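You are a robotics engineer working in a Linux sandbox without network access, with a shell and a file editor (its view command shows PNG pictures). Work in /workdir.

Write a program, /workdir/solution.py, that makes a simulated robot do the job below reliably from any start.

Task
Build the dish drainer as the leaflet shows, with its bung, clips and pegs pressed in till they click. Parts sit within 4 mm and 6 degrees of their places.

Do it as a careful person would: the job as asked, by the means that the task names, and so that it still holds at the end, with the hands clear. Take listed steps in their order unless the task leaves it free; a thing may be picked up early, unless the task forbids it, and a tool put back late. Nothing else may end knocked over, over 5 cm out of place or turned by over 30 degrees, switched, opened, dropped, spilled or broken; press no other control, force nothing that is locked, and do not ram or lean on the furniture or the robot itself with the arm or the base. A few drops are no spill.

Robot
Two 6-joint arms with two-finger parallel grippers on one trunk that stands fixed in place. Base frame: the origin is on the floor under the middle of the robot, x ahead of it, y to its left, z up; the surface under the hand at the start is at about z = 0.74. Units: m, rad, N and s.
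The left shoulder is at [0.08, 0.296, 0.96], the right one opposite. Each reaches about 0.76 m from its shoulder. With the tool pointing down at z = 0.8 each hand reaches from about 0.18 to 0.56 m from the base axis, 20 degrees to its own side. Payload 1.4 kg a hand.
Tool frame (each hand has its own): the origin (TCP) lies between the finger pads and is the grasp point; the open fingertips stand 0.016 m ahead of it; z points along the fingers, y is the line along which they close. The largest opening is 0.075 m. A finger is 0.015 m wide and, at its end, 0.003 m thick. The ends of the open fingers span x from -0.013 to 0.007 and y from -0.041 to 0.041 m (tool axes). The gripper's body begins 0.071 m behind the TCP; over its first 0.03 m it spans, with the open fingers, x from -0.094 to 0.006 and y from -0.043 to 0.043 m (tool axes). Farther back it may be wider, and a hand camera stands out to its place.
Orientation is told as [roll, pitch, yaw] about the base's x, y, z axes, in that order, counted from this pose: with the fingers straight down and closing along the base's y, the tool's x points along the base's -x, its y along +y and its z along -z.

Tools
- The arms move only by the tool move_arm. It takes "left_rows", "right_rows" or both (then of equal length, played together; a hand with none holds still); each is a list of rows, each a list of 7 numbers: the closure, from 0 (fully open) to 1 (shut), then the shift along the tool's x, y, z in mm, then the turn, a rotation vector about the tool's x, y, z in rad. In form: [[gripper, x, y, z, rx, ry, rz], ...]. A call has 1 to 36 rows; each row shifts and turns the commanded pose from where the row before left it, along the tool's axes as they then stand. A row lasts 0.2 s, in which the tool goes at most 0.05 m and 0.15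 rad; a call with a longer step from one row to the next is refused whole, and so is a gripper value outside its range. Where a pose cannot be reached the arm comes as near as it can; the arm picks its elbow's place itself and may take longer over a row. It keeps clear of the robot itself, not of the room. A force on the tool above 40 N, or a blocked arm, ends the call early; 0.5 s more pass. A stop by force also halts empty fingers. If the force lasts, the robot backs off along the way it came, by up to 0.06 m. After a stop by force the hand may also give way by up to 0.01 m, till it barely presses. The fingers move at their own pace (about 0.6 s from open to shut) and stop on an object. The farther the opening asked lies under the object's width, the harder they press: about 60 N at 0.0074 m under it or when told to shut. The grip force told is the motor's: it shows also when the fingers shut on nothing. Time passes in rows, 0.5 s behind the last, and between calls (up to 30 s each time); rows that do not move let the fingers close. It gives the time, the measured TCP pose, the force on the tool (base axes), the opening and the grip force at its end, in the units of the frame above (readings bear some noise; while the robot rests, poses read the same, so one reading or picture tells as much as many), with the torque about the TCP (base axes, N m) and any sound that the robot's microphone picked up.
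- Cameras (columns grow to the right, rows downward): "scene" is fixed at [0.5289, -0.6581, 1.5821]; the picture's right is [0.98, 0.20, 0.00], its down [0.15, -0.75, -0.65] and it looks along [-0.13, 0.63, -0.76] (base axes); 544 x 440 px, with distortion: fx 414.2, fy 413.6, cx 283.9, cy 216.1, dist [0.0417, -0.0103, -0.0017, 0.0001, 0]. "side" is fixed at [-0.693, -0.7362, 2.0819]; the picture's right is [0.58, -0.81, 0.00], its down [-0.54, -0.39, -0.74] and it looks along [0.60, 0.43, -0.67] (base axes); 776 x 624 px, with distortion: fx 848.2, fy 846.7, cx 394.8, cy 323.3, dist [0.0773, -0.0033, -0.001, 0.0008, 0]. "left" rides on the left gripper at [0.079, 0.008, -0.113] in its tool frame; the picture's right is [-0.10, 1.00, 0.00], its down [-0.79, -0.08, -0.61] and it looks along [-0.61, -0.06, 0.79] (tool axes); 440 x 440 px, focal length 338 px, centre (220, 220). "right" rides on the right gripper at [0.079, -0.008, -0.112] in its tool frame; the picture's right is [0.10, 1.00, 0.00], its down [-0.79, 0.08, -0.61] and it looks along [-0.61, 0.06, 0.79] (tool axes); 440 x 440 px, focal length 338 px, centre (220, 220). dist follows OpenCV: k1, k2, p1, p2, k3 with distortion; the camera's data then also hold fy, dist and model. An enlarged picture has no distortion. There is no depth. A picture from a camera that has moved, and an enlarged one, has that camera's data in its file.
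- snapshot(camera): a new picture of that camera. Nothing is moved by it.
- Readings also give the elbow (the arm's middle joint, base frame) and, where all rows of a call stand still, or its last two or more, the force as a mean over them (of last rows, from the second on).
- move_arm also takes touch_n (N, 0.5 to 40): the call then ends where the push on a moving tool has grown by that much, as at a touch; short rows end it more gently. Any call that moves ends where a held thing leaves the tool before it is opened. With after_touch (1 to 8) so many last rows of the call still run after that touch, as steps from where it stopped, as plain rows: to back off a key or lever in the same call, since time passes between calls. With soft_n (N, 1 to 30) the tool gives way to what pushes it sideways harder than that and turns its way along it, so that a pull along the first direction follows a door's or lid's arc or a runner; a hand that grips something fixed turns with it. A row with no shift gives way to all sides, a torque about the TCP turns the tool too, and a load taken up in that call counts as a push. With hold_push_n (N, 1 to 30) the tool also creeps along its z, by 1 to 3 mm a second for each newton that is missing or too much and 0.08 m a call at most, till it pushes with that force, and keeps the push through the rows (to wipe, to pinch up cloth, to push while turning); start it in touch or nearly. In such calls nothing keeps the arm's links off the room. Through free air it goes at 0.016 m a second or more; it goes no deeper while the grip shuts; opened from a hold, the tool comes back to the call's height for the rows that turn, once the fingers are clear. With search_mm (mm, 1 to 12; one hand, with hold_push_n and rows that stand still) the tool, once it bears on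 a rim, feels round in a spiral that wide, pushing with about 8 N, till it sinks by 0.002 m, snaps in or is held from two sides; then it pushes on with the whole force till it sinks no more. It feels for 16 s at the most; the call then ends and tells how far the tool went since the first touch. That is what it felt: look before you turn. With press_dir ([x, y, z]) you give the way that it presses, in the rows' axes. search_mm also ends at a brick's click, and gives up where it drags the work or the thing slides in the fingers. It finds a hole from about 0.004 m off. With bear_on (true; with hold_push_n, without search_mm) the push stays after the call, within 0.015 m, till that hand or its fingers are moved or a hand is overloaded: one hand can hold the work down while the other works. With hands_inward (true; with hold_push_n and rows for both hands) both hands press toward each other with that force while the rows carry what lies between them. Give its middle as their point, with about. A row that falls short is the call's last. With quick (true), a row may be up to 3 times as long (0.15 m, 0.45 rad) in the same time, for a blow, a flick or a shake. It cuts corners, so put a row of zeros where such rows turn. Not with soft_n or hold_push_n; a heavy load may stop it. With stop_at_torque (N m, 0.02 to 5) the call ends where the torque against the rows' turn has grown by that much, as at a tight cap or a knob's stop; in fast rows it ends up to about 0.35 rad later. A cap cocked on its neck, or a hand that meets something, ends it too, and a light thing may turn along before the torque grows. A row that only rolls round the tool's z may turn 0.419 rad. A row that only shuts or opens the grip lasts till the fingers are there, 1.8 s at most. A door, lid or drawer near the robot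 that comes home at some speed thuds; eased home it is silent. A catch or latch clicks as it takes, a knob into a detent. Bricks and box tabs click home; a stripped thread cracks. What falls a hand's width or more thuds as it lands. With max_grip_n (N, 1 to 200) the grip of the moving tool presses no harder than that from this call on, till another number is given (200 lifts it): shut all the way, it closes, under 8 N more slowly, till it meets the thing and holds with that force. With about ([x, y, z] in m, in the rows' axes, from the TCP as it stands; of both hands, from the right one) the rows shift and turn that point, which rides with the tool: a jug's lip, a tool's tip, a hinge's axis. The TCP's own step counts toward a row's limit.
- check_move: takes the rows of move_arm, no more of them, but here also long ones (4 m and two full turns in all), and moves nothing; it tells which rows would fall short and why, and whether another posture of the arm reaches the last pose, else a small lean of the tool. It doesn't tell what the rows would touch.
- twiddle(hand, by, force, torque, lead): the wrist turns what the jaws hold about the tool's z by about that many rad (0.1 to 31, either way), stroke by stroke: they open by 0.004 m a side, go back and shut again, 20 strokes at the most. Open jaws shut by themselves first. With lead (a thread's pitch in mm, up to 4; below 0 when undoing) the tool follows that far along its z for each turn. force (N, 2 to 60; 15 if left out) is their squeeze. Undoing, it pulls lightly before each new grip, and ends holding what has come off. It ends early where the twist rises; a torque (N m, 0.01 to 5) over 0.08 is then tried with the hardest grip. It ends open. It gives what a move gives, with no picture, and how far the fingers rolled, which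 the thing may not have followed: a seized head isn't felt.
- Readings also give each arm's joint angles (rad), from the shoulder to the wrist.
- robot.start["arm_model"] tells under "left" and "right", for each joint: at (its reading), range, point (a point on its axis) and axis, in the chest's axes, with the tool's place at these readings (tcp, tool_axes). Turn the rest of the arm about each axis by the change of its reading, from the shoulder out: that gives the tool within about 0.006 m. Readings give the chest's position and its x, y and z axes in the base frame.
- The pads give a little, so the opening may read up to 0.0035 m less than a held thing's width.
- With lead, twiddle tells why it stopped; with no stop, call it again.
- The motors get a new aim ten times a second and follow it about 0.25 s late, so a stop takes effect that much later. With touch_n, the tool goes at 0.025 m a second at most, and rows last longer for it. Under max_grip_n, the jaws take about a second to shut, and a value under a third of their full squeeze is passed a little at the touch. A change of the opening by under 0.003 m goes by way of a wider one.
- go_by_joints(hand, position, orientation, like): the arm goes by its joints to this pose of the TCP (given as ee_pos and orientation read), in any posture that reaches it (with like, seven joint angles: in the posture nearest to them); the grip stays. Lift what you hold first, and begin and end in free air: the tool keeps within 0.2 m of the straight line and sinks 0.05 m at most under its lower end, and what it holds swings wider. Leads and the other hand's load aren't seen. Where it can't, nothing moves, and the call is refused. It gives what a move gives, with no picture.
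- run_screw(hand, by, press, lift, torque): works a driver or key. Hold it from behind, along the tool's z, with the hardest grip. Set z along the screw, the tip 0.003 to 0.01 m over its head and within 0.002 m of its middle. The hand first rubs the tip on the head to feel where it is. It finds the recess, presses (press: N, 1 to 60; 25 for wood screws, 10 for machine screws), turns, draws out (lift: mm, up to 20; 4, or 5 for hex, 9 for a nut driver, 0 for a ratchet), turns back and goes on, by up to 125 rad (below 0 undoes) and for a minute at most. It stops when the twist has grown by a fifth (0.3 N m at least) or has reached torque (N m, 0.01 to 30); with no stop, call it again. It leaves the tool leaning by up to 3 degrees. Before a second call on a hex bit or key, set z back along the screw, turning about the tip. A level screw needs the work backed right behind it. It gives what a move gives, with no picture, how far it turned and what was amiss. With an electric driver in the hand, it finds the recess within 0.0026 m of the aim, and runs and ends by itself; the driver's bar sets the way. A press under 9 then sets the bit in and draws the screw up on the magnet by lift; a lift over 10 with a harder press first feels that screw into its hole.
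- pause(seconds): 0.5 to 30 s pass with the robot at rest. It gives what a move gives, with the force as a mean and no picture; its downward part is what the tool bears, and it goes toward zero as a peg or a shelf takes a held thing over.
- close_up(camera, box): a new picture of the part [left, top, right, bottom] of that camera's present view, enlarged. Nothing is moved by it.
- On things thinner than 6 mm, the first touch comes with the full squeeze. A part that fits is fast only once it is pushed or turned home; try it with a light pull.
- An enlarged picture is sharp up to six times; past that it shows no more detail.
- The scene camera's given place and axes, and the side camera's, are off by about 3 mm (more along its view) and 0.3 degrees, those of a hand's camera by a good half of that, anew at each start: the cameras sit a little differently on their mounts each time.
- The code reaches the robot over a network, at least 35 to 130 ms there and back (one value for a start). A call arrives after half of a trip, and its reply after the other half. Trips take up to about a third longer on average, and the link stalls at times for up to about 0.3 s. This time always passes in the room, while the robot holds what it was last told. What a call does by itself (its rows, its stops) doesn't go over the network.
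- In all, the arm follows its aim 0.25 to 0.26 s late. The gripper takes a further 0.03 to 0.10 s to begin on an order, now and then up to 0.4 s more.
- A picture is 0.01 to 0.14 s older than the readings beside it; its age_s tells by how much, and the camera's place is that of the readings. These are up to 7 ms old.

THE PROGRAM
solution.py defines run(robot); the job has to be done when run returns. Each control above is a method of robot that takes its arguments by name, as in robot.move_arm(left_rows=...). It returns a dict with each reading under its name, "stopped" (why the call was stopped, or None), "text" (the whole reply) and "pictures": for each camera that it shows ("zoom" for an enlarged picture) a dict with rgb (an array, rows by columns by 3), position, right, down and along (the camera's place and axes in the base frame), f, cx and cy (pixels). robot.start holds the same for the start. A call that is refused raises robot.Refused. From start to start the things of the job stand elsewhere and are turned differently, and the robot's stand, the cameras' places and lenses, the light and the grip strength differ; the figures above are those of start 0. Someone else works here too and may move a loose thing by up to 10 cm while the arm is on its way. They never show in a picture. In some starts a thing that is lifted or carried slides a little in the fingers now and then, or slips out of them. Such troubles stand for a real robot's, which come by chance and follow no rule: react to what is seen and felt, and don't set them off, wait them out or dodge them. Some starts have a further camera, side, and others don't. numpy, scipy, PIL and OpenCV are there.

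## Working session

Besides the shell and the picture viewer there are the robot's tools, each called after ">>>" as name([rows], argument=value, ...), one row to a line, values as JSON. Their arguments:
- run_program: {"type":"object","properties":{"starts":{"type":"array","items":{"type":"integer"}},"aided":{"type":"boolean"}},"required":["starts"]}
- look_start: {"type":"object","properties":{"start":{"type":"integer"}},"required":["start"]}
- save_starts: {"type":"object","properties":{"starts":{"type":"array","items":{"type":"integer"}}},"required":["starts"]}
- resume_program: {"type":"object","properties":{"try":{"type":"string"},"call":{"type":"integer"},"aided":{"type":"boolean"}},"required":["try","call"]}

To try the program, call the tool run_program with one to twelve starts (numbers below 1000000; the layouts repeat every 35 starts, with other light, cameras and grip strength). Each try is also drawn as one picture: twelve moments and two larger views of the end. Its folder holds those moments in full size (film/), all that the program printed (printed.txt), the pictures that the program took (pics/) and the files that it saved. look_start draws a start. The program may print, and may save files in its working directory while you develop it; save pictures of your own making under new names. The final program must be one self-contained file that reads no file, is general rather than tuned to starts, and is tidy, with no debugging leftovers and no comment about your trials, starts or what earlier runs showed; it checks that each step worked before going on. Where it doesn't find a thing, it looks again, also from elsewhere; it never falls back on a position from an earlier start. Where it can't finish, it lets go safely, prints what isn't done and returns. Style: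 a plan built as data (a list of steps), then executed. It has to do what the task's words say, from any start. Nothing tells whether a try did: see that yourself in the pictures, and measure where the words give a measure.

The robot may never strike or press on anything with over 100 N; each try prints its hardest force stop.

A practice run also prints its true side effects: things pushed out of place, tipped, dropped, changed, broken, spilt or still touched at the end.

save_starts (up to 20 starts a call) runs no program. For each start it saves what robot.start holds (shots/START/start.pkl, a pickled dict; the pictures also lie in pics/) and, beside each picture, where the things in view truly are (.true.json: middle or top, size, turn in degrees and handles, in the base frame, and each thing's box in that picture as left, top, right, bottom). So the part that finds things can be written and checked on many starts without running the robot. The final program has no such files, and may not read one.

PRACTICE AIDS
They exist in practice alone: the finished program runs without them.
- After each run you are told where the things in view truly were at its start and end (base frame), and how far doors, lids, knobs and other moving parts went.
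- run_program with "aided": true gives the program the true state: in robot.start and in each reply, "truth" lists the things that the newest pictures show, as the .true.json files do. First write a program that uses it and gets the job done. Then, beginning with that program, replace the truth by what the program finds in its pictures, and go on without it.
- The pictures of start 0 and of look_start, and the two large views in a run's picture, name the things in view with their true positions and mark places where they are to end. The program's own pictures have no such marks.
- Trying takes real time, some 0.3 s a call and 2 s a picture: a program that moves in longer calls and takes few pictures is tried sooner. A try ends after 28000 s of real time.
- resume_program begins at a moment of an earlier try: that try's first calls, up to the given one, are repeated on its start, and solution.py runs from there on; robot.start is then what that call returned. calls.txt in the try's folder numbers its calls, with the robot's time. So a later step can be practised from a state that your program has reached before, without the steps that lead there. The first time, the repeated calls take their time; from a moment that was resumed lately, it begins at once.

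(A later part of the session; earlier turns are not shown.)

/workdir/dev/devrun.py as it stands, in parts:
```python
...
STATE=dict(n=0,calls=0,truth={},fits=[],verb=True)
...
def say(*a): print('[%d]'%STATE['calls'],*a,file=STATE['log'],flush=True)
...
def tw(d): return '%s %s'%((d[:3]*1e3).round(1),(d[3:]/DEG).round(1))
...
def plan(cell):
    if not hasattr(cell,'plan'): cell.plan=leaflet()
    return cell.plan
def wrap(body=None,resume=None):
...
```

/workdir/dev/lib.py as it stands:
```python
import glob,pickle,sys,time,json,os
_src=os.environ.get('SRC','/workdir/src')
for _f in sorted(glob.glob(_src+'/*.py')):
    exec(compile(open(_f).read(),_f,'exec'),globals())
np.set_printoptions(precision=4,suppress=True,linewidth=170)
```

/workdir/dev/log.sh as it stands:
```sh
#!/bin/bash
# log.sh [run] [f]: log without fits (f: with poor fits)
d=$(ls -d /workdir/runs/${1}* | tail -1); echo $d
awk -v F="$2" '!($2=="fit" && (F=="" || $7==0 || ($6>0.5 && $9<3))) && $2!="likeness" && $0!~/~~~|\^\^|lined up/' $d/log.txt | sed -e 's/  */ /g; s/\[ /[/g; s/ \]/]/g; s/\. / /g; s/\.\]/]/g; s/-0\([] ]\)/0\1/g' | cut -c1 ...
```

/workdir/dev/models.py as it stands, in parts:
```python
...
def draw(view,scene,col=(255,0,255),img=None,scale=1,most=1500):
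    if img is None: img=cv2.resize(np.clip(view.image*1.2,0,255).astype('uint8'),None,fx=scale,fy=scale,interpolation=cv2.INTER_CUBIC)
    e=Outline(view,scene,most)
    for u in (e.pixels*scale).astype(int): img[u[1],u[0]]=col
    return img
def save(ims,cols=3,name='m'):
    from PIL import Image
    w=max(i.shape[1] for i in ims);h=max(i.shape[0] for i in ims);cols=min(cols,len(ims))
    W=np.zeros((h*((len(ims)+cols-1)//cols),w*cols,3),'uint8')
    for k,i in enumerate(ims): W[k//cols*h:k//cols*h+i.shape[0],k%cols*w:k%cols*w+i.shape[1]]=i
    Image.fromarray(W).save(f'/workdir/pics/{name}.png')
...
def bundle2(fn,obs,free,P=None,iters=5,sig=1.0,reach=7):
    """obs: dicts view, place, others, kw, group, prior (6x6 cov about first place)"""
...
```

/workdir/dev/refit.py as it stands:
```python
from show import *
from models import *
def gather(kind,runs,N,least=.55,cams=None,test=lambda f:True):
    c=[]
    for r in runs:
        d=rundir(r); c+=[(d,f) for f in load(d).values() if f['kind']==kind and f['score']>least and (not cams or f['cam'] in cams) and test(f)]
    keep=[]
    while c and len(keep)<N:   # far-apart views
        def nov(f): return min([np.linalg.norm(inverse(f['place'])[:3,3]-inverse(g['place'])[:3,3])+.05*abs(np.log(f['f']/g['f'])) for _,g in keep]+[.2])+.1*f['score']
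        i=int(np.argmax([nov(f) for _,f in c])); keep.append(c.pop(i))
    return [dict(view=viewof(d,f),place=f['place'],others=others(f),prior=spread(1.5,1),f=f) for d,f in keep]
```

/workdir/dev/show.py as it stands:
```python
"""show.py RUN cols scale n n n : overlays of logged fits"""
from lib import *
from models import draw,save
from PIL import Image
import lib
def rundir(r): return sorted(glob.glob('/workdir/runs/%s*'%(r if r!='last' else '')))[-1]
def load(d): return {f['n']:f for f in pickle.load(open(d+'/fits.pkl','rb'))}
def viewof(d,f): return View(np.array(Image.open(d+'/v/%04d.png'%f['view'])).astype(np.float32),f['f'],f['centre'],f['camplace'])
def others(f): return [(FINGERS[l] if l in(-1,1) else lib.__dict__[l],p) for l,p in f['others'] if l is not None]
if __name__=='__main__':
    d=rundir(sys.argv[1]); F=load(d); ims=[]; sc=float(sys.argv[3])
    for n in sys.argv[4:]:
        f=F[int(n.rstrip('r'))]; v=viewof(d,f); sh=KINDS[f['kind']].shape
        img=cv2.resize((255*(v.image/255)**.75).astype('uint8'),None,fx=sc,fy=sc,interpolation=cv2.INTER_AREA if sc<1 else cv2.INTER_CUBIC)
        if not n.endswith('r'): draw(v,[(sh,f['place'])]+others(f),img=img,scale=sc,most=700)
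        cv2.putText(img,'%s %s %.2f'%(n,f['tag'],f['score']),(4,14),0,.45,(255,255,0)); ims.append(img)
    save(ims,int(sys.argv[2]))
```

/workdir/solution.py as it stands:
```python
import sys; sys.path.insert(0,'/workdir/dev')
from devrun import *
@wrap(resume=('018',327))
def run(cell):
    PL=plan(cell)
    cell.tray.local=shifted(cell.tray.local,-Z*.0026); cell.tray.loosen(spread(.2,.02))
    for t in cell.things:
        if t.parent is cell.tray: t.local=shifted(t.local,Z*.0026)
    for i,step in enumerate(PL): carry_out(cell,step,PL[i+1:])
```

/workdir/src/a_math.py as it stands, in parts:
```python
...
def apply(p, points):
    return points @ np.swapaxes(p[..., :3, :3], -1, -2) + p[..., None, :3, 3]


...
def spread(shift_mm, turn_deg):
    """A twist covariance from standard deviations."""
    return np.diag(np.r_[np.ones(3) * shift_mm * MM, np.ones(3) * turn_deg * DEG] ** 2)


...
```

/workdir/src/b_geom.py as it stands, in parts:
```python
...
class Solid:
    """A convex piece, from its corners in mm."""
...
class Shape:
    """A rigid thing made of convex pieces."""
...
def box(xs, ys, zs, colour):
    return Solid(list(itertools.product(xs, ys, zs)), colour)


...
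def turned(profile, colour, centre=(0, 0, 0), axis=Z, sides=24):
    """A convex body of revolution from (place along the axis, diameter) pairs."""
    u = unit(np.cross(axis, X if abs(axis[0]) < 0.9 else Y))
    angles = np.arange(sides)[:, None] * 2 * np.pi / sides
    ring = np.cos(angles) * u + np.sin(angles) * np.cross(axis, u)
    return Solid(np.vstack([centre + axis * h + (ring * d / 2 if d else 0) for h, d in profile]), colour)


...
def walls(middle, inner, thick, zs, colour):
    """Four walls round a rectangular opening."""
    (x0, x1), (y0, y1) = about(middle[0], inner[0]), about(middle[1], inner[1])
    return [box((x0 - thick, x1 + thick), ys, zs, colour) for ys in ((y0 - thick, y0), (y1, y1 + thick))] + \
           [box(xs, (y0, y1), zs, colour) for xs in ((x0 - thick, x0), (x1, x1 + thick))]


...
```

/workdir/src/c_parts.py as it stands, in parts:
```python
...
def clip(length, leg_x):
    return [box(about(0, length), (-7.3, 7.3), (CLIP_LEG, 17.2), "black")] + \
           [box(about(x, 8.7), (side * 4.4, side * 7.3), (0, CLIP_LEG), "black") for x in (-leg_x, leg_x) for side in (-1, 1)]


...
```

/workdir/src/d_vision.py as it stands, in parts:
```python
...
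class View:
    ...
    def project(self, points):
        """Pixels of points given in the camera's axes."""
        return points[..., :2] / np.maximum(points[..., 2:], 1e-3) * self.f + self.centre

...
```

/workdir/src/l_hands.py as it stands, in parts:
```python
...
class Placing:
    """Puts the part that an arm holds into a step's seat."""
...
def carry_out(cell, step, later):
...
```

View /workdir/pics/m.png

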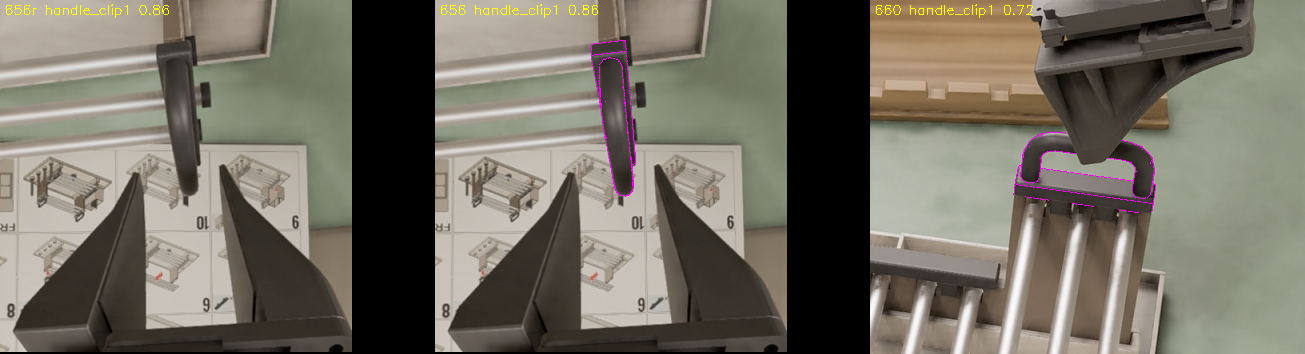

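```bash
cd /workdir && for d in runs/010* runs/011* runs/018* runs/019*; do echo $d $(stat -c %y $d/log.txt | cut -c12-19) $(stat -c %y $d/solution.py | cut -c12-19) $(tail -1 $d/log.txt) $(ls -t $d/v | tail -1 | xargs -I{} stat -c %y $d/v/{} | cut -c12-19); done; awk '{print $4}' runs/019_start0/calls.txt | sort | uniq -c; cat shots/0/pics/*scene*.true.json | head -c 900; df -h /workdir | tail -1; du -sh runs
```

```text
runs/010_start1 15:13:22 15:09:05 [94] real time 255 cpu 32 15:09:18
runs/010_start10 15:12:33 15:09:04 [75] real time 206 cpu 25 15:09:21
runs/010_start4 15:14:25 15:09:05 [109] real time 319 cpu 41 15:09:21
runs/010_start6 15:15:09 15:09:05 [138] real time 362 cpu 57 15:09:20
runs/011_start0 15:22:10 15:19:35 [69] real time 155 cpu 23 15:19:47
runs/011_start10 15:23:18 15:19:34 [97] real time 224 cpu 36 15:19:47
runs/011_start3 15:23:37 15:19:35 [100] real time 241 cpu 39 15:19:49
runs/018_start0 16:22:12 16:12:38 [398] real time 290 cpu 9 16:17:37
runs/019_start0 16:34:16 16:25:27 [505] real time 471 cpu 28 16:26:37
    186 close_up
    259 move_arm
     60 snapshot
{"time_s": 0.0, "things": [{"name": "rack side", "centre": [0.535, -0.256, 0.808], "size": [0.008, 0.18, 0.12], "yaw": -94.0, "tilt": 0, "foot_top_z": [0.748, 0.868], "box": [284, 302, 377, 339]}, {"name": "rack side", "centre": [0.53, -0.321, 0.808], "size": [0.008, 0.18, 0.12], "yaw": -94.0, "tilt": 0, "foot_top_z": [0.748, 0.868], "box": [275, 333, 373, 369]}, {"name": "rack rod", "centre": [0.28, 0.392, 0.761], "size": [0.231, 0.013, 0.013], "yaw": -81.0, "tilt": 8, "foot_top_z": [0.754, 0.768], "box": [270, 102, 279, 150]}, {"name": "rack rod", "centre": [0.319, 0.398, 0.761], "size": [0.231, 0.013, 0.013], "yaw": -81.0, "tilt": 8, "foot_top_z": [0.754, 0.768], "box": [283, 102, 291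, 151]}, {"name": "rack rod", "centre": [0.359, 0.404, 0.761], "size": [0.231, 0.013, 0.013], "yaw": -81.0, "tilt": 8, "foot_top_z": [0.754, 0.768], "box": [296, 103, 303, 151]}, {"name": "rack rod", "cen/dev/vda        252G  2.8G   79G   4% /
1.4G	runs
```

```bash
cd /workdir && cat >> dev/devrun.py <<'E'
def truths(*names,zmin=0):
    T=STATE['truth']; T=T.get('things',[]) if isinstance(T,dict) else T
    return ' '.join('%s%s/%s'%(t['name'].split()[-1][0],np.round(np.array(t['centre'])*1e3).astype(int).tolist(),t['tilt']) for t in T if any(n in t['name'] for n in names) and t['centre'][2]>zmin).replace(', ',',')
E
cat > solution.py <<'E'
import sys; sys.path.insert(0,'/workdir/dev')
from devrun import *
def st(self,n): say(n,tw(self.misfit),'F',self.arm.force, truths('side','rod','handle',zmin=.8) if 'clip' in self.kind.name else '')
Placing.st=st
@wrap(resume=('019',443))
def run(cell):
    PL=plan(cell)
    for i,step in enumerate(PL):
        try: carry_out(cell,step,PL[i+1:])
        except Trouble as e:
            say('TROUBLE',e)
            if any(a.held for a in cell.arms): raise
            if step.part=='handle clip': step.thing=[t for t in cell.stock[step.part] if not t.fitted][0]; step.thing.fitted=True
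E
```

```text
(no output)
```

>>> resume_program(try="runs/019_start0", call=443, aided=true)

```text
start 0: the program ran to its end; ended at 890 s after 128 calls; force stops 0; side effects: dr peg1 is still touched; picture: runs/020_start0/film.png
truly, at the start (base frame, m): rack side middle [0.535, -0.256, 0.808], turned -94.0 degrees; rack side middle [0.53, -0.321, 0.808], turned -94.0 degrees; rack rod middle [0.28, 0.392, 0.761], turned -81.0 degrees; rack rod middle [0.319, 0.398, 0.761], turned -81.0 degrees; rack rod middle [0.359, 0.404, 0.761], turned -81.0 degrees; rack rod middle [0.397, 0.41, 0.761], turned -81.0 degrees; rack rod middle [0.438, 0.416, 0.761], turned -81.0 degrees; rack rod middle [0.566, 0.386, 0.746], turned -91.0 degrees; rack rod middle [0.517, 0.428, 0.761], turned -81.0 degrees; cutlery pot middle [0.343, -0.243, 0.79], turned -28.0 degrees; pot divider middle [0.366, -0.37, 0.798], turned -94.0 degrees; drain bung middle [0.3, -0.131, 0.752], turned -123.0 degrees; long clip middle [0.249, 0.167, 0.749], turned 33.0 degrees; handle clip middle [0.328, 0.103, 0.765], turned 0.0 degrees; long clip middle [0.246, 0.001, 0.749], turned -12.0 degrees; handle clip middle [0.311, 0.016, 0.765], turned -3.0 degrees
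truly, at the end (base frame, m): rack side middle [0.444, -0.072, 0.812], turned -93.0 degrees; rack side middle [0.456, 0.137, 0.807], turned -93.0 degrees; rack rod middle [0.527, 0.027, 0.862], turned 87.0 degrees; rack rod middle [0.399, 0.034, 0.792], turned 87.0 degrees; rack rod middle [0.451, 0.031, 0.792], turned 87.0 degrees; rack rod middle [0.425, 0.032, 0.792], turned 87.0 degrees; rack rod middle [0.373, 0.035, 0.792], turned 87.0 degrees; rack rod middle [0.479, 0.03, 0.862], turned 87.0 degrees; rack rod middle [0.504, 0.035, 0.861], turned 87.0 degrees; cutlery pot middle [0.343, -0.243, 0.79], turned -28.0 degrees; pot divider middle [0.366, -0.37, 0.798], turned -94.0 degrees; drain bung middle [0.405, 0.033, 0.763], turned 84.0 degrees; long clip middle [0.418, 0.138, 0.797], turned 87.0 degrees; handle clip middle [0.509, 0.136, 0.884], turned 87.0 degrees; long clip middle [0.406, -0.07, 0.802], turned -93.0 degrees; handle clip middle [0.498, -0.07, 0.888], turned -93.0 degrees
lib.Lost: the peg is not in the hand
```

```bash
cd /workdir && dev/log.sh 020 | grep -v "at grip\|closed gap\|in hand" | head -70; grep "handle\|drawn\|righted\|down\|left \[\|push" runs/020_start0/log.txt | grep -v fit | sed -e 's/.*F \[[^]]*\]//' | head -20
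```

```text
/workdir/runs/020_start0
[443] ===== handle_clip0 right cost 1.4 [-12 0 19] lean 30 
[459] line up [2.6 -4.8 15] [12.2 -0.2 0] F [1.4 -0.2 0] s[460,-70,805]/0 s[460,140,805]/0 r[538,34,857]/28 r[489,34,857]/22 r[513,34,857]/22 c[516,-81,895]/12
[462] line up [-0.6 -0.6 17] [12.1 0.2 0.1] F [-0.2 -0.7 -0.3] s[460,-70,805]/0 s[460,140,805]/0 r[538,34,857]/28 r[489,34,857]/22 r[513,34,857]/22 c[513,-76,897]/12
[464] rest [0 -1.3 8.4] [12.3 0.1 -0.2] F [2.8 1.2 4.2] s[460,-70,805]/0 s[460,140,805]/0 r[538,34,857]/28 r[489,34,857]/22 r[513,35,857]/22 c[513,-76,888]/12
[465] drawn [-3.2 7.9 6.2] [13 0.7 0.5] F [-2.3 -4.3 -1.2] s[460,-68,805]/3 s[460,141,805]/1 r[538,36,857]/22 r[489,36,857]/22 r[513,36,857]/22 c[511,-70,886]/12
[466] righted [-1.4 6.6 1] [0.9 0.4 0.7] F [-2.6 -3.7 -0.6] s[460,-68,805]/2 s[460,141,805]/1 r[538,36,857]/22 r[489,36,857]/22 r[513,36,857]/22 c[513,-65,882]/1
[467] >> ['heard: snap']
[467] down [0.1 -0.3 -0.7] [-0.2 0.2 0.1] F [-4.2 -2.3 3] s[460,-69,805]/1 s[460,139,805]/1 r[538,33,857]/22 r[489,33,857]/22 r[513,33,857]/22 c[513,-68,881]/1
[472] left [-0.3 2 -0.4] [-0.6 0.5 -0.1] F [2.4 1.5 -0.1] s[460,-70,805]/1 s[460,139,805]/1 r[538,32,857]/22 r[489,32,857]/22 r[513,33,857]/22 c[514,-69,881]/1
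[472] CHECKPOINT done
[472] ===== handle_clip1 left cost 1.1 [0 0 18] lean 20 
[488] line up [1 5.4 16.6] [-11.7 0 0.1] F [-0.4 0.9 1.3] s[460,-70,805]/1 s[460,139,805]/1 r[538,32,857]/22 r[489,32,857]/22 r[513,33,857]/22 c[514,149,897]/11 c[514,-69
[491] line up [0.5 2.7 15.6] [-11.9 0.2 0.1] F [2.9 0.2 1.5] s[460,-70,805]/1 s[460,139,805]/1 r[538,32,857]/22 r[489,32,857]/22 r[513,33,857]/22 c[514,146,896]/11 c[514,
[493] rest [-1 1.2 7] [-11.9 0.2 0] F [0.6 0.2 0.7] s[460,-70,805]/0 s[460,139,805]/1 r[538,32,857]/22 r[489,32,857]/22 r[513,32,857]/22 c[513,145,889]/11 c[514,-69,881]/
[494] drawn [-1.3 -6 6.3] [-12.8 0.3 -0.3] F [-0.5 3.2 0.7] s[460,-70,805]/0 s[460,138,805]/3 r[538,31,857]/22 r[489,31,857]/22 r[513,31,857]/22 c[513,140,887]/12 c[514,-
[495] righted [-1.4 -6 0.6] [-0.9 0.3 -0.4] F [-2.8 3.3 0.6] s[460,-70,805]/0 s[460,138,805]/3 r[538,31,857]/22 r[489,31,857]/22 r[513,32,857]/22 c[513,135,883]/1 c[514,-
[496] down [-0.7 -0.8 -0.9] [0.1 0.3 0] F [0.5 1.1 4.8] s[460,-69,805]/1 s[460,139,805]/1 r[538,33,857]/22 r[489,33,857]/22 r[513,34,857]/23 c[513,137,882]/1 c[514,-68,88
[497] push 8 [-0.9 -0.2 -2.5] [0.1 0.2 0] F [0.5 0.5 8.5] s[460,-69,805]/1 s[460,139,805]/1 r[538,34,857]/22 r[489,34,857]/22 r[513,34,857]/25 c[513,138,882]/1 c[514,-67,
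[498] >> ['heard: snap']
[498] push 12 [-1.4 0.7 -3.7] [0.5 0.3 0.1] F [1.3 -0.8 11.3] s[460,-68,805]/2 s[460,140,805]/0 r[538,35,857]/22 r[489,35,857]/22 r[513,36,858]/25 c[513,139,881]/2 c[514,
[499] >> ['heard: pop']
[503] left [-0.1 4.2 -1.3] [1.5 0.5 0.5] F [-0.8 -0.6 -0.5] s[460,-68,805]/2 s[460,140,805]/0 r[538,34,857]/22 r[489,34,857]/22 r[514,40,857]/24 c[514,140,882]/0 c[514,-6
[503] TROUBLE not seated
[503] ===== peg3 right cost 1.1 [0 0 80] lean 30 
[521] line up [0.7 -0.7 20.9] [-0.1 -0.1 -0.2] F [0 -0.3 1.1] 
[524] line up [1.9 -1 19.7] [-0.2 -0.2 -0.1] F [-0.4 -0.1 1.1] 
[527] line up [0.5 -0.1 20.7] [-0.3 0 -0.1] F [0.5 -0.2 0.7] 
[529] down [-0.6 1.3 2.1] [-0.1 0 -0.1] F [1.9 -0.3 5.9] 
[530] push 8 [-1.3 0.5 -1.5] [-0.4 0.1 -0.1] F [3 0 7] 
[531] >> ['heard: snap']
[531] push 12 [-1.6 0.1 -4.5] [-0.5 0.1 0] F [2.7 0.3 12.3] 
[536] left [0 -3.8 3.4] [-4.5 -0.1 0] F [-0.7 -0.8 -1] 
[536] TROUBLE not seated
[536] ===== peg2 right cost 0.9 [0 0 80] lean 30 
[551] line up [-0.5 -1.6 20] [-0.1 0 0.1] F [-0.1 -1 0.4] 
[554] line up [-0.9 -0.1 18.4] [0.2 0.1 -0.2] F [-0.3 0.3 1.8] 
[556] down [-1.2 -1.6 7.7] [-0.1 -0.1 -0.4] F [1.8 -1.2 8.2] 
[557] >> ['heard: snap']
[557] push 8 [-1.8 -2.2 2.9] [-0.3 0.1 -0.4] F [-2.2 -0.6 10.6] 
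[562] left [-0.5 -1.8 3.1] [-1.3 0.1 0] F [2.6 0.3 -1] 
[562] TROUBLE not seated
[562] ===== peg2 right cost 0.8 [0 0 80] lean 29 
[571] TROUBLE the peg is not in the hand
Traceback (most recent call last):
 File "/workdir/src/l_hands.py", line 51, in pick
 check_hold(cell, hold.arm)
 File "/workdir/src/l_hands.py", line 43, in check_hold
 raise Lost("the %s is not in the hand" % arm.held.kind.name)
lib.Lost: the peg is not in the hand
[571] CHECKPOINT end
[571] real time 367 cpu 25
[443] ===== handle_clip0 right cost 1.4 [-12.   0.  19.] lean 30 
 s[460,-68,805]/3 s[460,141,805]/1 r[538,36,857]/22 r[489,36,857]/22 r[513,36,857]/22 c[511,-70,886]/12
 s[460,-68,805]/2 s[460,141,805]/1 r[538,36,857]/22 r[489,36,857]/22 r[513,36,857]/22 c[513,-65,882]/1
 s[460,-69,805]/1 s[460,139,805]/1 r[538,33,857]/22 r[489,33,857]/22 r[513,33,857]/22 c[513,-68,881]/1
 s[460,-70,805]/1 s[460,139,805]/1 r[538,32,857]/22 r[489,32,857]/22 r[513,33,857]/22 c[514,-69,881]/1
[472] ===== handle_clip1 left cost 1.1 [ 0.  0. 18.] lean 20 
 s[460,-70,805]/0 s[460,138,805]/3 r[538,31,857]/22 r[489,31,857]/22 r[513,31,857]/22 c[513,140,887]/12 c[514,-71,881]/0
 s[460,-70,805]/0 s[460,138,805]/3 r[538,31,857]/22 r[489,31,857]/22 r[513,32,857]/22 c[513,135,883]/1 c[514,-70,881]/0
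 s[460,-69,805]/1 s[460,139,805]/1 r[538,33,857]/22 r[489,33,857]/22 r[513,34,857]/23 c[513,137,882]/1 c[514,-68,881]/1
 s[460,-69,805]/1 s[460,139,805]/1 r[538,34,857]/22 r[489,34,857]/22 r[513,34,857]/25 c[513,138,882]/1 c[514,-67,881]/1
 s[460,-68,805]/2 s[460,140,805]/0 r[538,35,857]/22 r[489,35,857]/22 r[513,36,858]/25 c[513,139,881]/2 c[514,-66,881]/2
 s[460,-68,805]/2 s[460,140,805]/0 r[538,34,857]/22 r[489,34,857]/22 r[514,40,857]/24 c[514,140,882]/0 c[514,-65,881]/2
 
 
 
 
 
 
 
```

View /workdir/runs/020_start0/film.png

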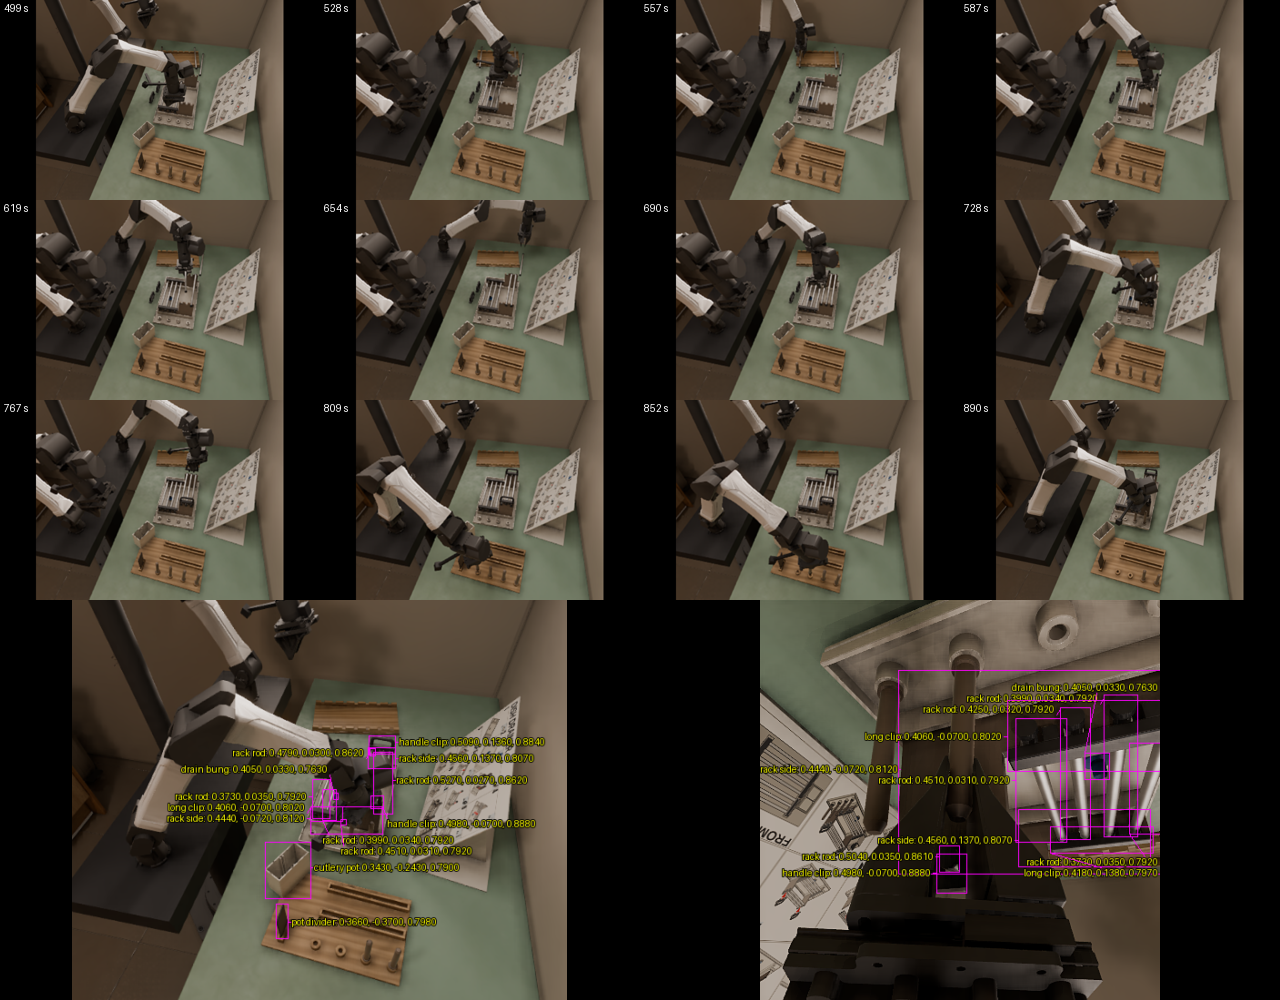

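```bash
cd /workdir && cat /tmp/r1.py; grep -n "def \|^[A-Z]" dev/models.py; grep "fit.*peg" runs/020_start0/log.txt | cut -c1-90 | sed -e 's/  */ /g' | head -32; cat src/b_geom.py | sed -n 60,98p
```

```text
import sys; sys.path.insert(0,'/workdir/dev')
from refit import *
R=['011_start0','011_start3','011_start10','013','014','015','018']
obs=gather('tray',R,26,.65,('left','right'))
P=dict(rim=11.2,rim_t=3,floor=3.5,slot_l=181.2,slot_w=9.1,slot_t=4.6,slot_h=24,sock_y=-147.1,sock_h=15.5,sock_d=19.5,sock_i=8.4,bung_h=8.5,bung_d=29.5,bung_i=16.5,pock_y=145.5,pock_l=97.5,pock_w=47.6,pock_t=2.8,pock_h=16.5,L=352.2)
bundle2(tray_shape,obs,list(P)+['W','sock_p','bung_x'],P,iters=4,reach=5)
obs=gather('side',R,24,.6)
P=dict(low=49,lowb=36,highb=107,hx=18.4,n0=-77.2,np_=26.1,h0=30.3,hp=24,w=11,ch=1.6,t=8)
bundle2(side_shape,obs,list(P),P,iters=4,reach=5)
obs=gather('long clip',R,20,.6)
P=dict(W=14.6,leg=10.3,top=18,lx=25.6,lw=8.7,lg=8.8,lo=14.6)
bundle2(long_shape,obs,list(P),P,iters=4,reach=5)
2:def tray_shape(rim=11.5,rim_t=2.5,floor=4,slot_y=105,slot_l=182,slot_w=9,slot_t=3.5,slot_h=26,sock_y=-148,sock_p=50,sock_h=18,sock_d=20,sock_i=10,bung_x=-45,bung_y=0,bung_h=10,bung_d=30,bung_i=17,pock_y=149,pock_l=98,pock_w=48,pock_t=2.5,pock_h=13,W=210,L=350):
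9:TABLE=Shape([box((-500,2000),(-1500,1500),(700,740),"table")])
10:def draw(view,scene,col=(255,0,255),img=None,scale=1,most=1500):
15:def save(ims,cols=3,name='m'):
21:def seen(view,world): 
24:def bundle(fn,obs,free,P=None,iters=5,sig=1.0):
50:def finger(sg,gap,xe=5,tip_x=-6,tip_t=3,knee_z=-5,knee_t=8,knee_x=-27,knee_i=.7,base_z=-52,base_t=28,base_x=-74,base_i=2.5,ridge_x=-30,tip_z=16,xe2=5):
56:def grip_body(gap,sg):
59:def bundle2(fn,obs,free,P=None,iters=5,sig=1.0,reach=7):
89:def bright(v,g=.6):
91:def comb(x0,x1,notches,w,z0,z1,ch,t,col):
97:def side_shape(t=8,L=180,H=120,low=46,lowb=35,highb=109,hx=19,n0=-75,np_=25,h0=33,hp=23.5,w=11,ch=1.5):
99:def peg_shape(d=12,H=100,cd=16,c0=12,c1=16,tip=4,tipd=7,sd=8):
101:def holder_shape(x0=-197,x1=103,y0=-102,y1=86,t=8,sl=182,sw=9.5,st=4.5,sh=22,py=-70,pp=55,pd=22,ph=20,dx=-160,dy=-60,dl=41,dw=4.5,dh=22,dt=4,sy=65):
107:def pot_shape(L=96,W=46,H=85,t=2,fl=2,rg=4,rw=3,rd=4,rh=80):
112:def bung_shape(D=26,f0=7,f1=10,kd=12,H=24,sd=16,ch=1):
114:def rod_shape(L=231,d=10,cd=13,cl=5):
116:def clip_solids(L,W,leg,top,lx,lw,lg,lo):
118:def long_shape(L=104,W=15,leg=10,top=18,lx=25,lw=9,lg=9,lo=15):
120:def handle_shape(L=72,W=15,leg=10,top=18,lx=12,lw=9,lg=9,lo=15,hd=10,hx=29,hz=45,hr=12):
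127:def cradle_shape(L=290,W=170,t=8,ry=75,rw=10,rl=290,rb=16,rt=24,w=11):
133:def flat(x,y,z,yaw): return pose([x,y,z],rot(Z*yaw*DEG))
[507] fit 655 right peg3 0.56 475 sur 1.6 [ 0.7 1. -0.4] [ 1.1 1. -0. ]
[507] fit 656 right peg3 0.62 500 sur 1.3 [0.3 0.9 1.8] [-0. 3.1 0. ]
[510] fit 657 right peg3 0.53 490 sur 1.5 [-0.9 1.6 -1.6] [-0.1 0.4 0.1]
[510] fit 658 right peg3 0.59 500 sur 1.5 [2.1 3.6 5.2] [ 0.5 -0.5 0. ]
[512] fit 659 right peg3 0.55 490 sur 0.9 [ 0.9 0.6 -0.2] [-0. 0. 0.]
[512] fit 660 right peg3 0.61 500 sur 2.8 [2.5 1.6 5.9] [-0.1 0.2 -0.2]
[515] fit 661 right peg3 0.47 460 sur 1.0 [ 1.6 -0.4 0. ] [-0.4 -0.2 0. ]
[515] fit 662 right peg3 0.51 456 sur 2.0 [ 6.9 -0.1 -6.3] [-0.2 -4.6 -0. ]
[517] fit 664 right peg3 0.47 409 sur 1.4 [ 0.9 0.2 -1.4] [ 0.4 -1.2 0. ]
[517] fit 665 right peg3 0.49 418 sur 2.4 [ 2.4 0.4 -3.1] [ 0.5 -6.2 -0. ]
[518] fit 667 scene peg3 0.00 0 sur 0.0 [0. 0. 0.] [0. 0. 0.]
[520] fit 669 right peg3 0.45 422 sur 1.8 [-2. 0.1 -0.3] [ 0. 0.8 -0. ]
[520] fit 670 right peg3 0.46 418 sur 0.9 [-2. 0. -0.9] [-0.4 1.8 0. ]
[521] fit 672 scene peg3 0.00 0 sur 0.0 [0. 0. 0.] [0. 0. 0.]
[523] fit 674 right peg3 0.47 422 sur 0.7 [-0.9 0.1 0.2] [ 0.1 0.5 -0. ]
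[523] fit 675 right peg3 0.48 419 sur 0.2 [-1. 0.1 0.1] [ 0.1 0.6 -0. ]
[524] fit 677 scene peg3 0.00 0 sur 0.0 [0. 0. 0.] [0. 0. 0.]
[526] fit 679 right peg3 0.46 421 sur 0.3 [-0.2 0.1 0.1] [ 0. 0.1 -0. ]
[526] fit 680 right peg3 0.52 427 sur 2.3 [ 4.9 0.4 -2.8] [ 0.4 -6.5 -0. ]
[527] fit 682 scene peg3 0.00 0 sur 0.0 [0. 0. 0.] [0. 0. 0.]
[535] fit 684 right peg3 0.55 449 sur 3.2 [-4.1 0. 4.3] [-0.2 4.9 0. ]
[535] fit 685 right peg3 0.60 275 sur 2.2 [ 8.5 0.6 -5.3] [ 0.3 -4.7 0. ]
[536] fit 687 scene peg3 0.00 0 sur 0.0 [0. 0. 0.] [0. 0. 0.]
[539] fit 688 right peg2 0.55 500 sur 2.4 [ 0.1 -0.5 2.8] [ 1. 1.6 -0.1]
[539] fit 689 right peg2 0.58 363 sur 2.8 [ 0.6 -0.4 -4.8] [0.2 3.6 0.5]
[542] fit 690 right peg2 0.59 500 sur 1.4 [0.4 1.8 0.6] [ 0.1 -0.2 0.1]
[542] fit 691 right peg2 0.58 500 sur 2.7 [-8.2 -1.2 2.5] [-1.9 5.2 -0.6]
[545] fit 692 right peg2 0.58 479 sur 1.7 [-4. -0.1 1.3] [-0.2 2.9 -0. ]
[545] fit 693 right peg2 0.58 481 sur 1.0 [-4. -0.1 1.1] [-0.2 3.3 -0. ]
[547] fit 695 right peg2 0.38 465 sur 0.8 [-0.5 -0.2 0.6] [-0.2 -0. 0. ]
[547] fit 696 right peg2 0.40 468 sur 0.7 [-1.1 -0.3 1.3] [-0.2 -1.1 0. ]
[548] fit 698 scene peg2 0.45 204 sur 1.7 [ 0.6 -0.5 0. ] [-0.3 -1.4 -0. ]
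            gaps = (points[inside] @ s.planes[:, :3].T + s.planes[:, 3]).max(1)
            out[inside] = np.minimum(out[inside], gaps)
        return out


def box(xs, ys, zs, colour):
    return Solid(list(itertools.product(xs, ys, zs)), colour)


def about(middle, size):
    return middle - size / 2, middle + size / 2


def turned(profile, colour, centre=(0, 0, 0), axis=Z, sides=24):
    """A convex body of revolution from (place along the axis, diameter) pairs."""
    u = unit(np.cross(axis, X if abs(axis[0]) < 0.9 else Y))
    angles = np.arange(sides)[:, None] * 2 * np.pi / sides
    ring = np.cos(angles) * u + np.sin(angles) * np.cross(axis, u)
    return Solid(np.vstack([centre + axis * h + (ring * d / 2 if d else 0) for h, d in profile]), colour)


def bar(a, b, radius, colour):
    """A blunt rod round the stretch from a to b."""
    length = np.linalg.norm(b - a)
    profile = [(-radius, radius), (-radius / 2, 2 * radius), (length + radius / 2, 2 * radius), (length + radius, radius)]
    return turned(profile, colour, a, unit(b - a), sides=8)


def walls(middle, inner, thick, zs, colour):
    """Four walls round a rectangular opening."""
    (x0, x1), (y0, y1) = about(middle[0], inner[0]), about(middle[1], inner[1])
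    return [box((x0 - thick, x1 + thick), ys, zs, colour) for ys in ((y0 - thick, y0), (y1, y1 + thick))] + \
           [box(xs, (y0, y1), zs, colour) for xs in ((x0 - thick, x0), (x1, x1 + thick))]


def socket(x, y, zs, outer, inner, colour):
    return [turned([(zs[0], outer), (zs[1], outer)], colour, (x, y, 0)),
            turned([(zs[0], 0), (zs[1] + 0.02, inner)], "hole", (x, y, 0))]
```

```bash
cd /workdir && python dev/show.py 020 4 0.75 655r 655 659r 659 669r 669 684r 684 >/dev/null; sed -n 59,88p dev/models.py; sed -n 99,100p dev/models.py; sed -n 107,111p dev/models.py;  sed -n 116,126p dev/models.py
```

```text
def bundle2(fn,obs,free,P=None,iters=5,sig=1.0,reach=7):
    """obs: dicts view, place, others, kw, group, prior (6x6 cov about first place)"""
    P=dict({k:v.default for k,v in inspect.signature(fn).parameters.items() if v.default is not inspect._empty},**(P or {}))
    P0=dict(P); n=len(free); groups=sorted({o.setdefault('group',100+i) for i,o in enumerate(obs)})
    for o in obs: o.setdefault('place0',o['place']); o.setdefault('kw',{}); o.setdefault('others',[])
    for it in range(iters):
        rows=[];cache={}
        for o in obs:
            key=str(o['kw'])
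            if key not in cache:
                sh=fn(**dict(P,**o['kw'])); cache[key]=sh,[(fn(**dict(P,**o['kw'],**{k:P[k]+.01})).corners-sh.corners)/.01 for k in free]
            sh,D=cache[key]; o['shape']=sh
            e=Outline(o['view'],[(sh,o['place'])]+o['others'],1500); e.search(reach); en=sh.ends[e.edge]
            rows.append((e,np.array([((d[en[:,0]]*(1-e.share)+d[en[:,1]]*e.share)*e.pull).sum(1) for d in D]).T))
        x=np.zeros(n+6*len(groups))
        for blur in ([reach/2,reach/3,2,1.5] if it<iters-2 else [1.5,1.2,1,1]):
            H=np.diag(np.r_[np.ones(n)/sig**2,np.ones(6*len(groups))]); g=np.zeros(len(x)); g[:n]=[(P0[k]-P[k])/sig**2 for k in free]
            sc=[];done=set()
            for o,(e,Jp) in zip(obs,rows):
                i=groups.index(o['group']); J=np.c_[Jp,e.jacobian]; ix=np.r_[:n,n+6*i:n+6*i+6]
                off,ag=e.match(J@x[ix],blur); w=ag*e.weight*.3
                H[np.ix_(ix,ix)]+=J.T*w@J; g[ix]+=J.T@(w*off); sc.append(ag@e.weight/e.weight.sum())
                if 'prior' in o and i not in done:
                    done.add(i); A=np.linalg.inv(o['prior']); H[np.ix_(ix[n:],ix[n:])]+=A; g[ix[n:]]-=A@difference(o['place0'],o['place'])
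            x=np.linalg.solve(H,g)
        for j,k in enumerate(free): P[k]+=x[j]
        for o in obs: i=groups.index(o['group']); o['place']=nudged(o['place'],x[n+6*i:n+6*i+6])
    sd=np.sqrt(np.diag(np.linalg.inv(H)))
    print('scores',np.round(sc,2)); print(', '.join('%s=%.2f(%.2f)'%(k,P[k],sd[j]) for j,k in enumerate(free)))
    return P
def peg_shape(d=12,H=100,cd=16,c0=12,c1=16,tip=4,tipd=7,sd=8):
    return Shape([turned([(c1,d),(H-tip,d),(H,tipd)],'brown'),turned([(c0,cd),(c1,cd)],'brown'),turned([(0,sd),(c0,sd)],'brown')])
def pot_shape(L=96,W=46,H=85,t=2,fl=2,rg=4,rw=3,rd=4,rh=80):
    s=[box(about(0,L),about(0,W),(0,fl),'plastic')]+walls((0,0),(L-2*t,W-2*t),t,(fl,H),'plastic')
    for a in(-1,1):
        for b in(-1,1): s.append(box((a*rg/2,a*(rg/2+rw)),(b*(W/2-t),b*(W/2-t-rd)),(fl,rh),'plastic'))
    return Shape(s)
def clip_solids(L,W,leg,top,lx,lw,lg,lo):
    return [box(about(0,L),about(0,W),(leg,top),'black')]+[box(about(a*lx,lw),(b*lg/2,b*lo/2),(0,leg),'black') for a in(-1,1) for b in(-1,1)]
def long_shape(L=104,W=15,leg=10,top=18,lx=25,lw=9,lg=9,lo=15):
    return Shape(clip_solids(L,W,leg,top,lx,lw,lg,lo))
def handle_shape(L=72,W=15,leg=10,top=18,lx=12,lw=9,lg=9,lo=15,hd=10,hx=29,hz=45,hr=12):
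    s=clip_solids(L,W,leg,top,lx,lw,lg,lo)
    path=[((hx,top),0)]+[((hx-hr+hr*np.cos(a),hz-hr+hr*np.sin(a)),a) for a in np.linspace(0,np.pi/2,4)]
    path+=[((-x,z),np.pi-a) for (x,z),a in path[::-1]]
    an=np.arange(12)[:,None]*np.pi/6
    rings=[np.array([x,0,z])+hd/2*(np.cos(an)*np.array([np.cos(a),0,np.sin(a)])+np.sin(an)*Y) for (x,z),a in path]
    return Shape(s+[Solid(np.vstack(p),'black') for p in zip(rings,rings[1:])])
```

View /workdir/pics/m.png

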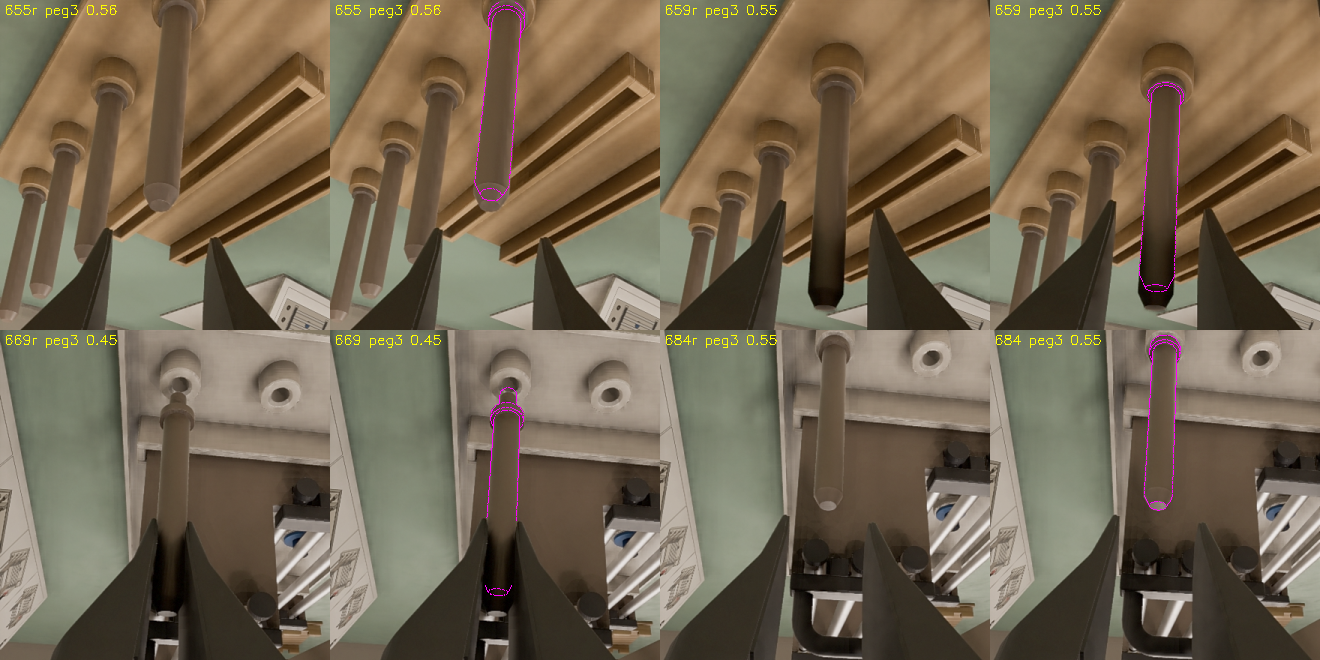

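```bash
cd /workdir && sed -n 1,59p src/b_geom.py | grep -v '^\s*$' | head -64; cat > /tmp/r2.py <<'E'
import sys; sys.path.insert(0,'/workdir/dev')
from refit import *
def pegs(d=12,H=106,cd=16,c0=13,c1=16,tip=5.5,tipd=7,sd=8,at=(0,0,0)):
    return [turned([(c1,d),(H-tip,d),(H,tipd)],'brown',at),turned([(c0,cd),(c1,cd)],'brown',at),turned([(0,sd),(c0,sd)],'brown',at)]
def copy(sh): return [Solid(s.corners/MM,s.material) for s in sh.solids]
def both(d=12,H=106,cd=16,c0=13,c1=16,tip=5.5,tipd=7,sd=8,py=-69.6,pp=55,pd=21.8,ph=21,n=4):
    s=[box((-199, 102), (-100, 90), (0, BOARD), "wood"),*(w for y in HOLDER_SLOTS for w in walls((0, y), (182, 9.5), 4.7, (BOARD, 22.6), "wood"))]
    for i,k in enumerate((1.5,.5,-.5,-1.5)):
        s.append(turned([(BOARD,pd),(ph,pd)],'wood',(k*pp,py,0)))
        if i<n: s+=pegs(d,H,cd,c0,c1,tip,tipd,sd,np.array([k*pp,py,BOARD]))
    return Shape(s)
obs=[]
for r in ('011_start0','011_start3','011_start10','010_start1','010_start4'):
    d=rundir(r); F=[f for f in load(d).values() if f['kind']=='holder' and f['score']>.55 and f['count']>100]
    for f in [f for f in F if f['cam']=='right'][:2]+[f for f in F if f['cam']=='scene'][-1:]:
        obs.append(dict(view=viewof(d,f),place=f['place'],others=[(s,p) for s,p in others(f) if s is not PEG],prior=spread(1.5,1)))
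d=rundir('020'); F=load(d)
for n,k in ((655,4),(657,4),(659,4),(688,3),(690,3)):
    f=F[n]; obs.append(dict(view=viewof(d,f),place=[p for s,p in others(f) if s is HOLDER][0],others=[(s,p) for s,p in others(f) if s not in (PEG,HOLDER)],prior=spread(2,1),kw=dict(n=k)))
print(len(obs))
P=bundle2(both,obs,'d H cd c0 c1 tip tipd py pp pd ph'.split(),iters=6,reach=9,sig=2)
ims=[]
for o in obs[-5:-1]:
    img=cv2.resize(o['view'].image.astype('uint8'),None,fx=.75,fy=.75); draw(o['view'],[(o['shape'],o['place'])]+o['others'],img=img,scale=.75); ims.append(img)
save(ims,4)
E
python /tmp/r2.py
```

```text
# ---------------------------------------------------------------- shapes
COLOURS = {
    "table": (105, 128, 98), "plastic": (190, 180, 168), "hole": (75, 70, 65), "brown": (112, 88, 68),
    "wood": (165, 120, 75), "black": (42, 39, 38), "steel": (125, 120, 114), "blue": (25, 75, 135),
    "robot": (38, 35, 33), "paper": (200, 192, 182),
}
class Solid:
    """A convex piece, from its corners in mm."""
    def __init__(self, corners, colour):
        self.corners = np.array(corners, float) * MM
        self.material, self.colour = colour, np.array(COLOURS[colour], float)
        hull = ConvexHull(self.corners)
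        self.triangles = hull.simplices
        self.planes = hull.equations[np.unique(hull.equations.round(5) + 0.0, axis=0, return_index=True)[1]]
        self.low, self.high = self.corners.min(0), self.corners.max(0)
        normals = hull.equations[:, :3]
        self.edges = [(np.delete(hull.simplices[i], k), normals[i], normals[j])
                      for i, row in enumerate(hull.neighbors) for k, j in enumerate(row)
                      if i < j and normals[i] @ normals[j] < 0.9999]
class Shape:
    """A rigid thing made of convex pieces."""
    def __init__(self, solids, grain=3):
        self.solids, self.grain = solids, grain * MM
        self.corners = np.vstack([s.corners for s in solids])
        firsts = np.cumsum([0] + [len(s.corners) for s in solids])
        self.ends = np.array([e[0] + first for s, first in zip(solids, firsts) for e in s.edges])
        self.faces = np.array([e[1:] for s in solids for e in s.edges])
        self.sharp = (self.faces[:, 0] * self.faces[:, 1]).sum(1) < 0.8
        self.low, self.high = self.corners.min(0), self.corners.max(0)
        self.middle = (self.low + self.high) / 2
        self.frame = np.array(list(itertools.product(*zip(self.low, self.high))))
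    @cached_property
    def skin(self):
        """Points all over its faces, about a grain apart."""
        step = self.grain
        points = []
        for a, b, c in np.vstack([s.corners[s.triangles] for s in self.solids]):
            a, b, c = np.roll([a, b, c], -np.linalg.norm([b - c, c - a, a - b], axis=1).argmin(), 0)
            down, over = (np.linspace(0, 1, int(np.linalg.norm(v) / step * 1.5) + 2) for v in (b - a, c - b))
            points.append((a + down[:, None, None] * (b - a + over[:, None] * (c - b))).reshape(-1, 3))
        points = np.vstack([self.corners] + points)
        cells = np.floor((points - self.low) / step).astype(int) @ [1, 1 << 12, 1 << 24]
        return points[np.unique(cells, return_index=True)[1]]
    def distance(self, points, within):
        """How far points (in its own axes) are from it, a little underrated and capped."""
        out = np.full(len(points), within)
        near = np.flatnonzero(((points > self.low - within) & (points < self.high + within)).all(1))
        for s in self.solids if len(near) else ():
            inside = near[((points[near] > s.low - within) & (points[near] < s.high + within)).all(1)]Traceback (most recent call last):
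  File "/tmp/r2.py", line 14, in <module>
    d=rundir(r); F=[f for f in load(d).values() if f['kind']=='holder' and f['score']>.55 and f['count']>100]
                                                                                              ~^^^^^^^^^
KeyError: 'count'
```

View /workdir/pics/m.png

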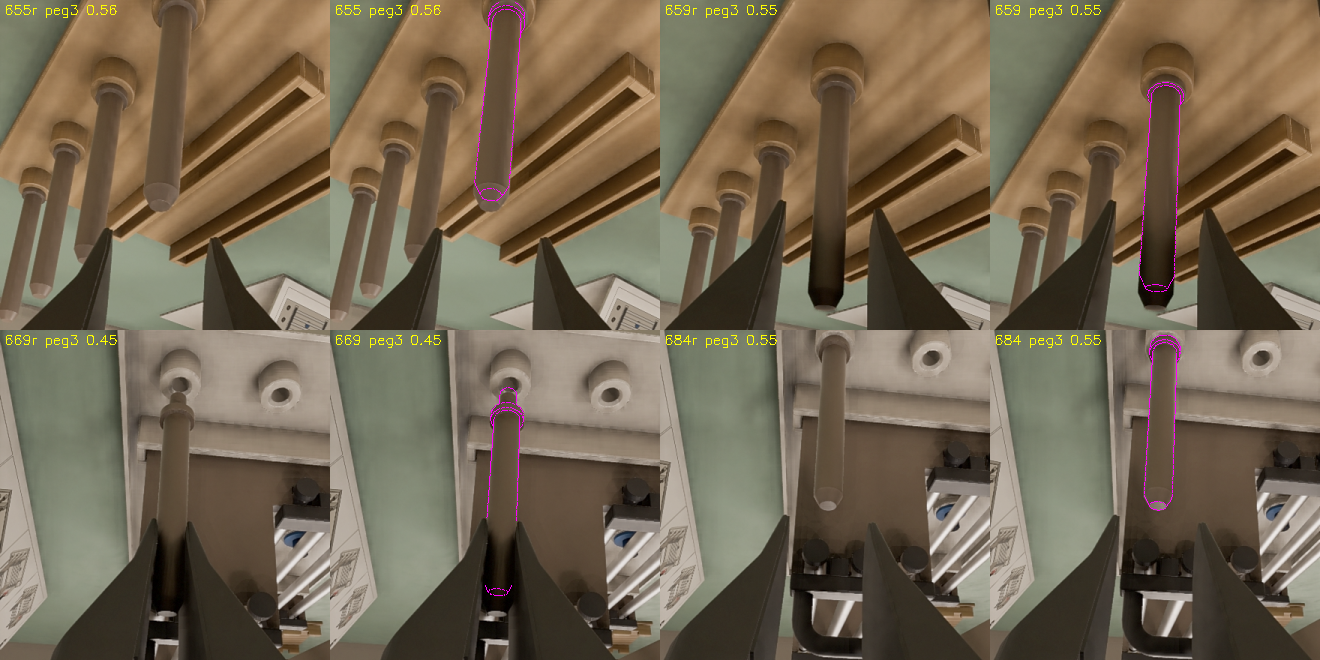

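```bash
cd /workdir && sed -i "s/ and f\['count'\]>100//" /tmp/r2.py && python /tmp/r2.py && python - <<'E'
import sys; sys.path.insert(0,'/workdir/dev')
from refit import *
a=np.array(Image.open('/workdir/pics/m.png'))
d=rundir('020'); F=load(d); ims=[]
for n in (661,669,674):
    f=F[n]; v=viewof(d,f); c=v.project(apply(f['place'],np.array([[0,0,.011]])))[0].astype(int)
    im=np.clip(v.image,0,255).astype('uint8'); im=cv2.getRectSubPix(im,(82,82),(float(c[0]),float(c[1])))
    ims.append(cv2.resize((255*(im/255)**.75).astype('uint8'),(330,330),interpolation=cv2.INTER_CUBIC))
ims.append(ims[0]*0)
Image.fromarray(np.vstack([a[:,:1320,:3],np.hstack(ims)])).save('/workdir/pics/m.png')
E
```

```text
14
scores [0.64 0.74 0.58 0.69 0.66 0.73 0.79 0.89 0.65 0.7  0.68 0.66 0.65 0.7 ]
d=11.47(0.03), H=105.99(0.15), cd=15.91(0.10), c0=13.96(0.12), c1=17.45(0.11), tip=4.58(0.28), tipd=6.95(0.20), py=-70.04(0.05), pp=54.99(0.05), pd=21.55(0.11), ph=20.84(0.10)
```

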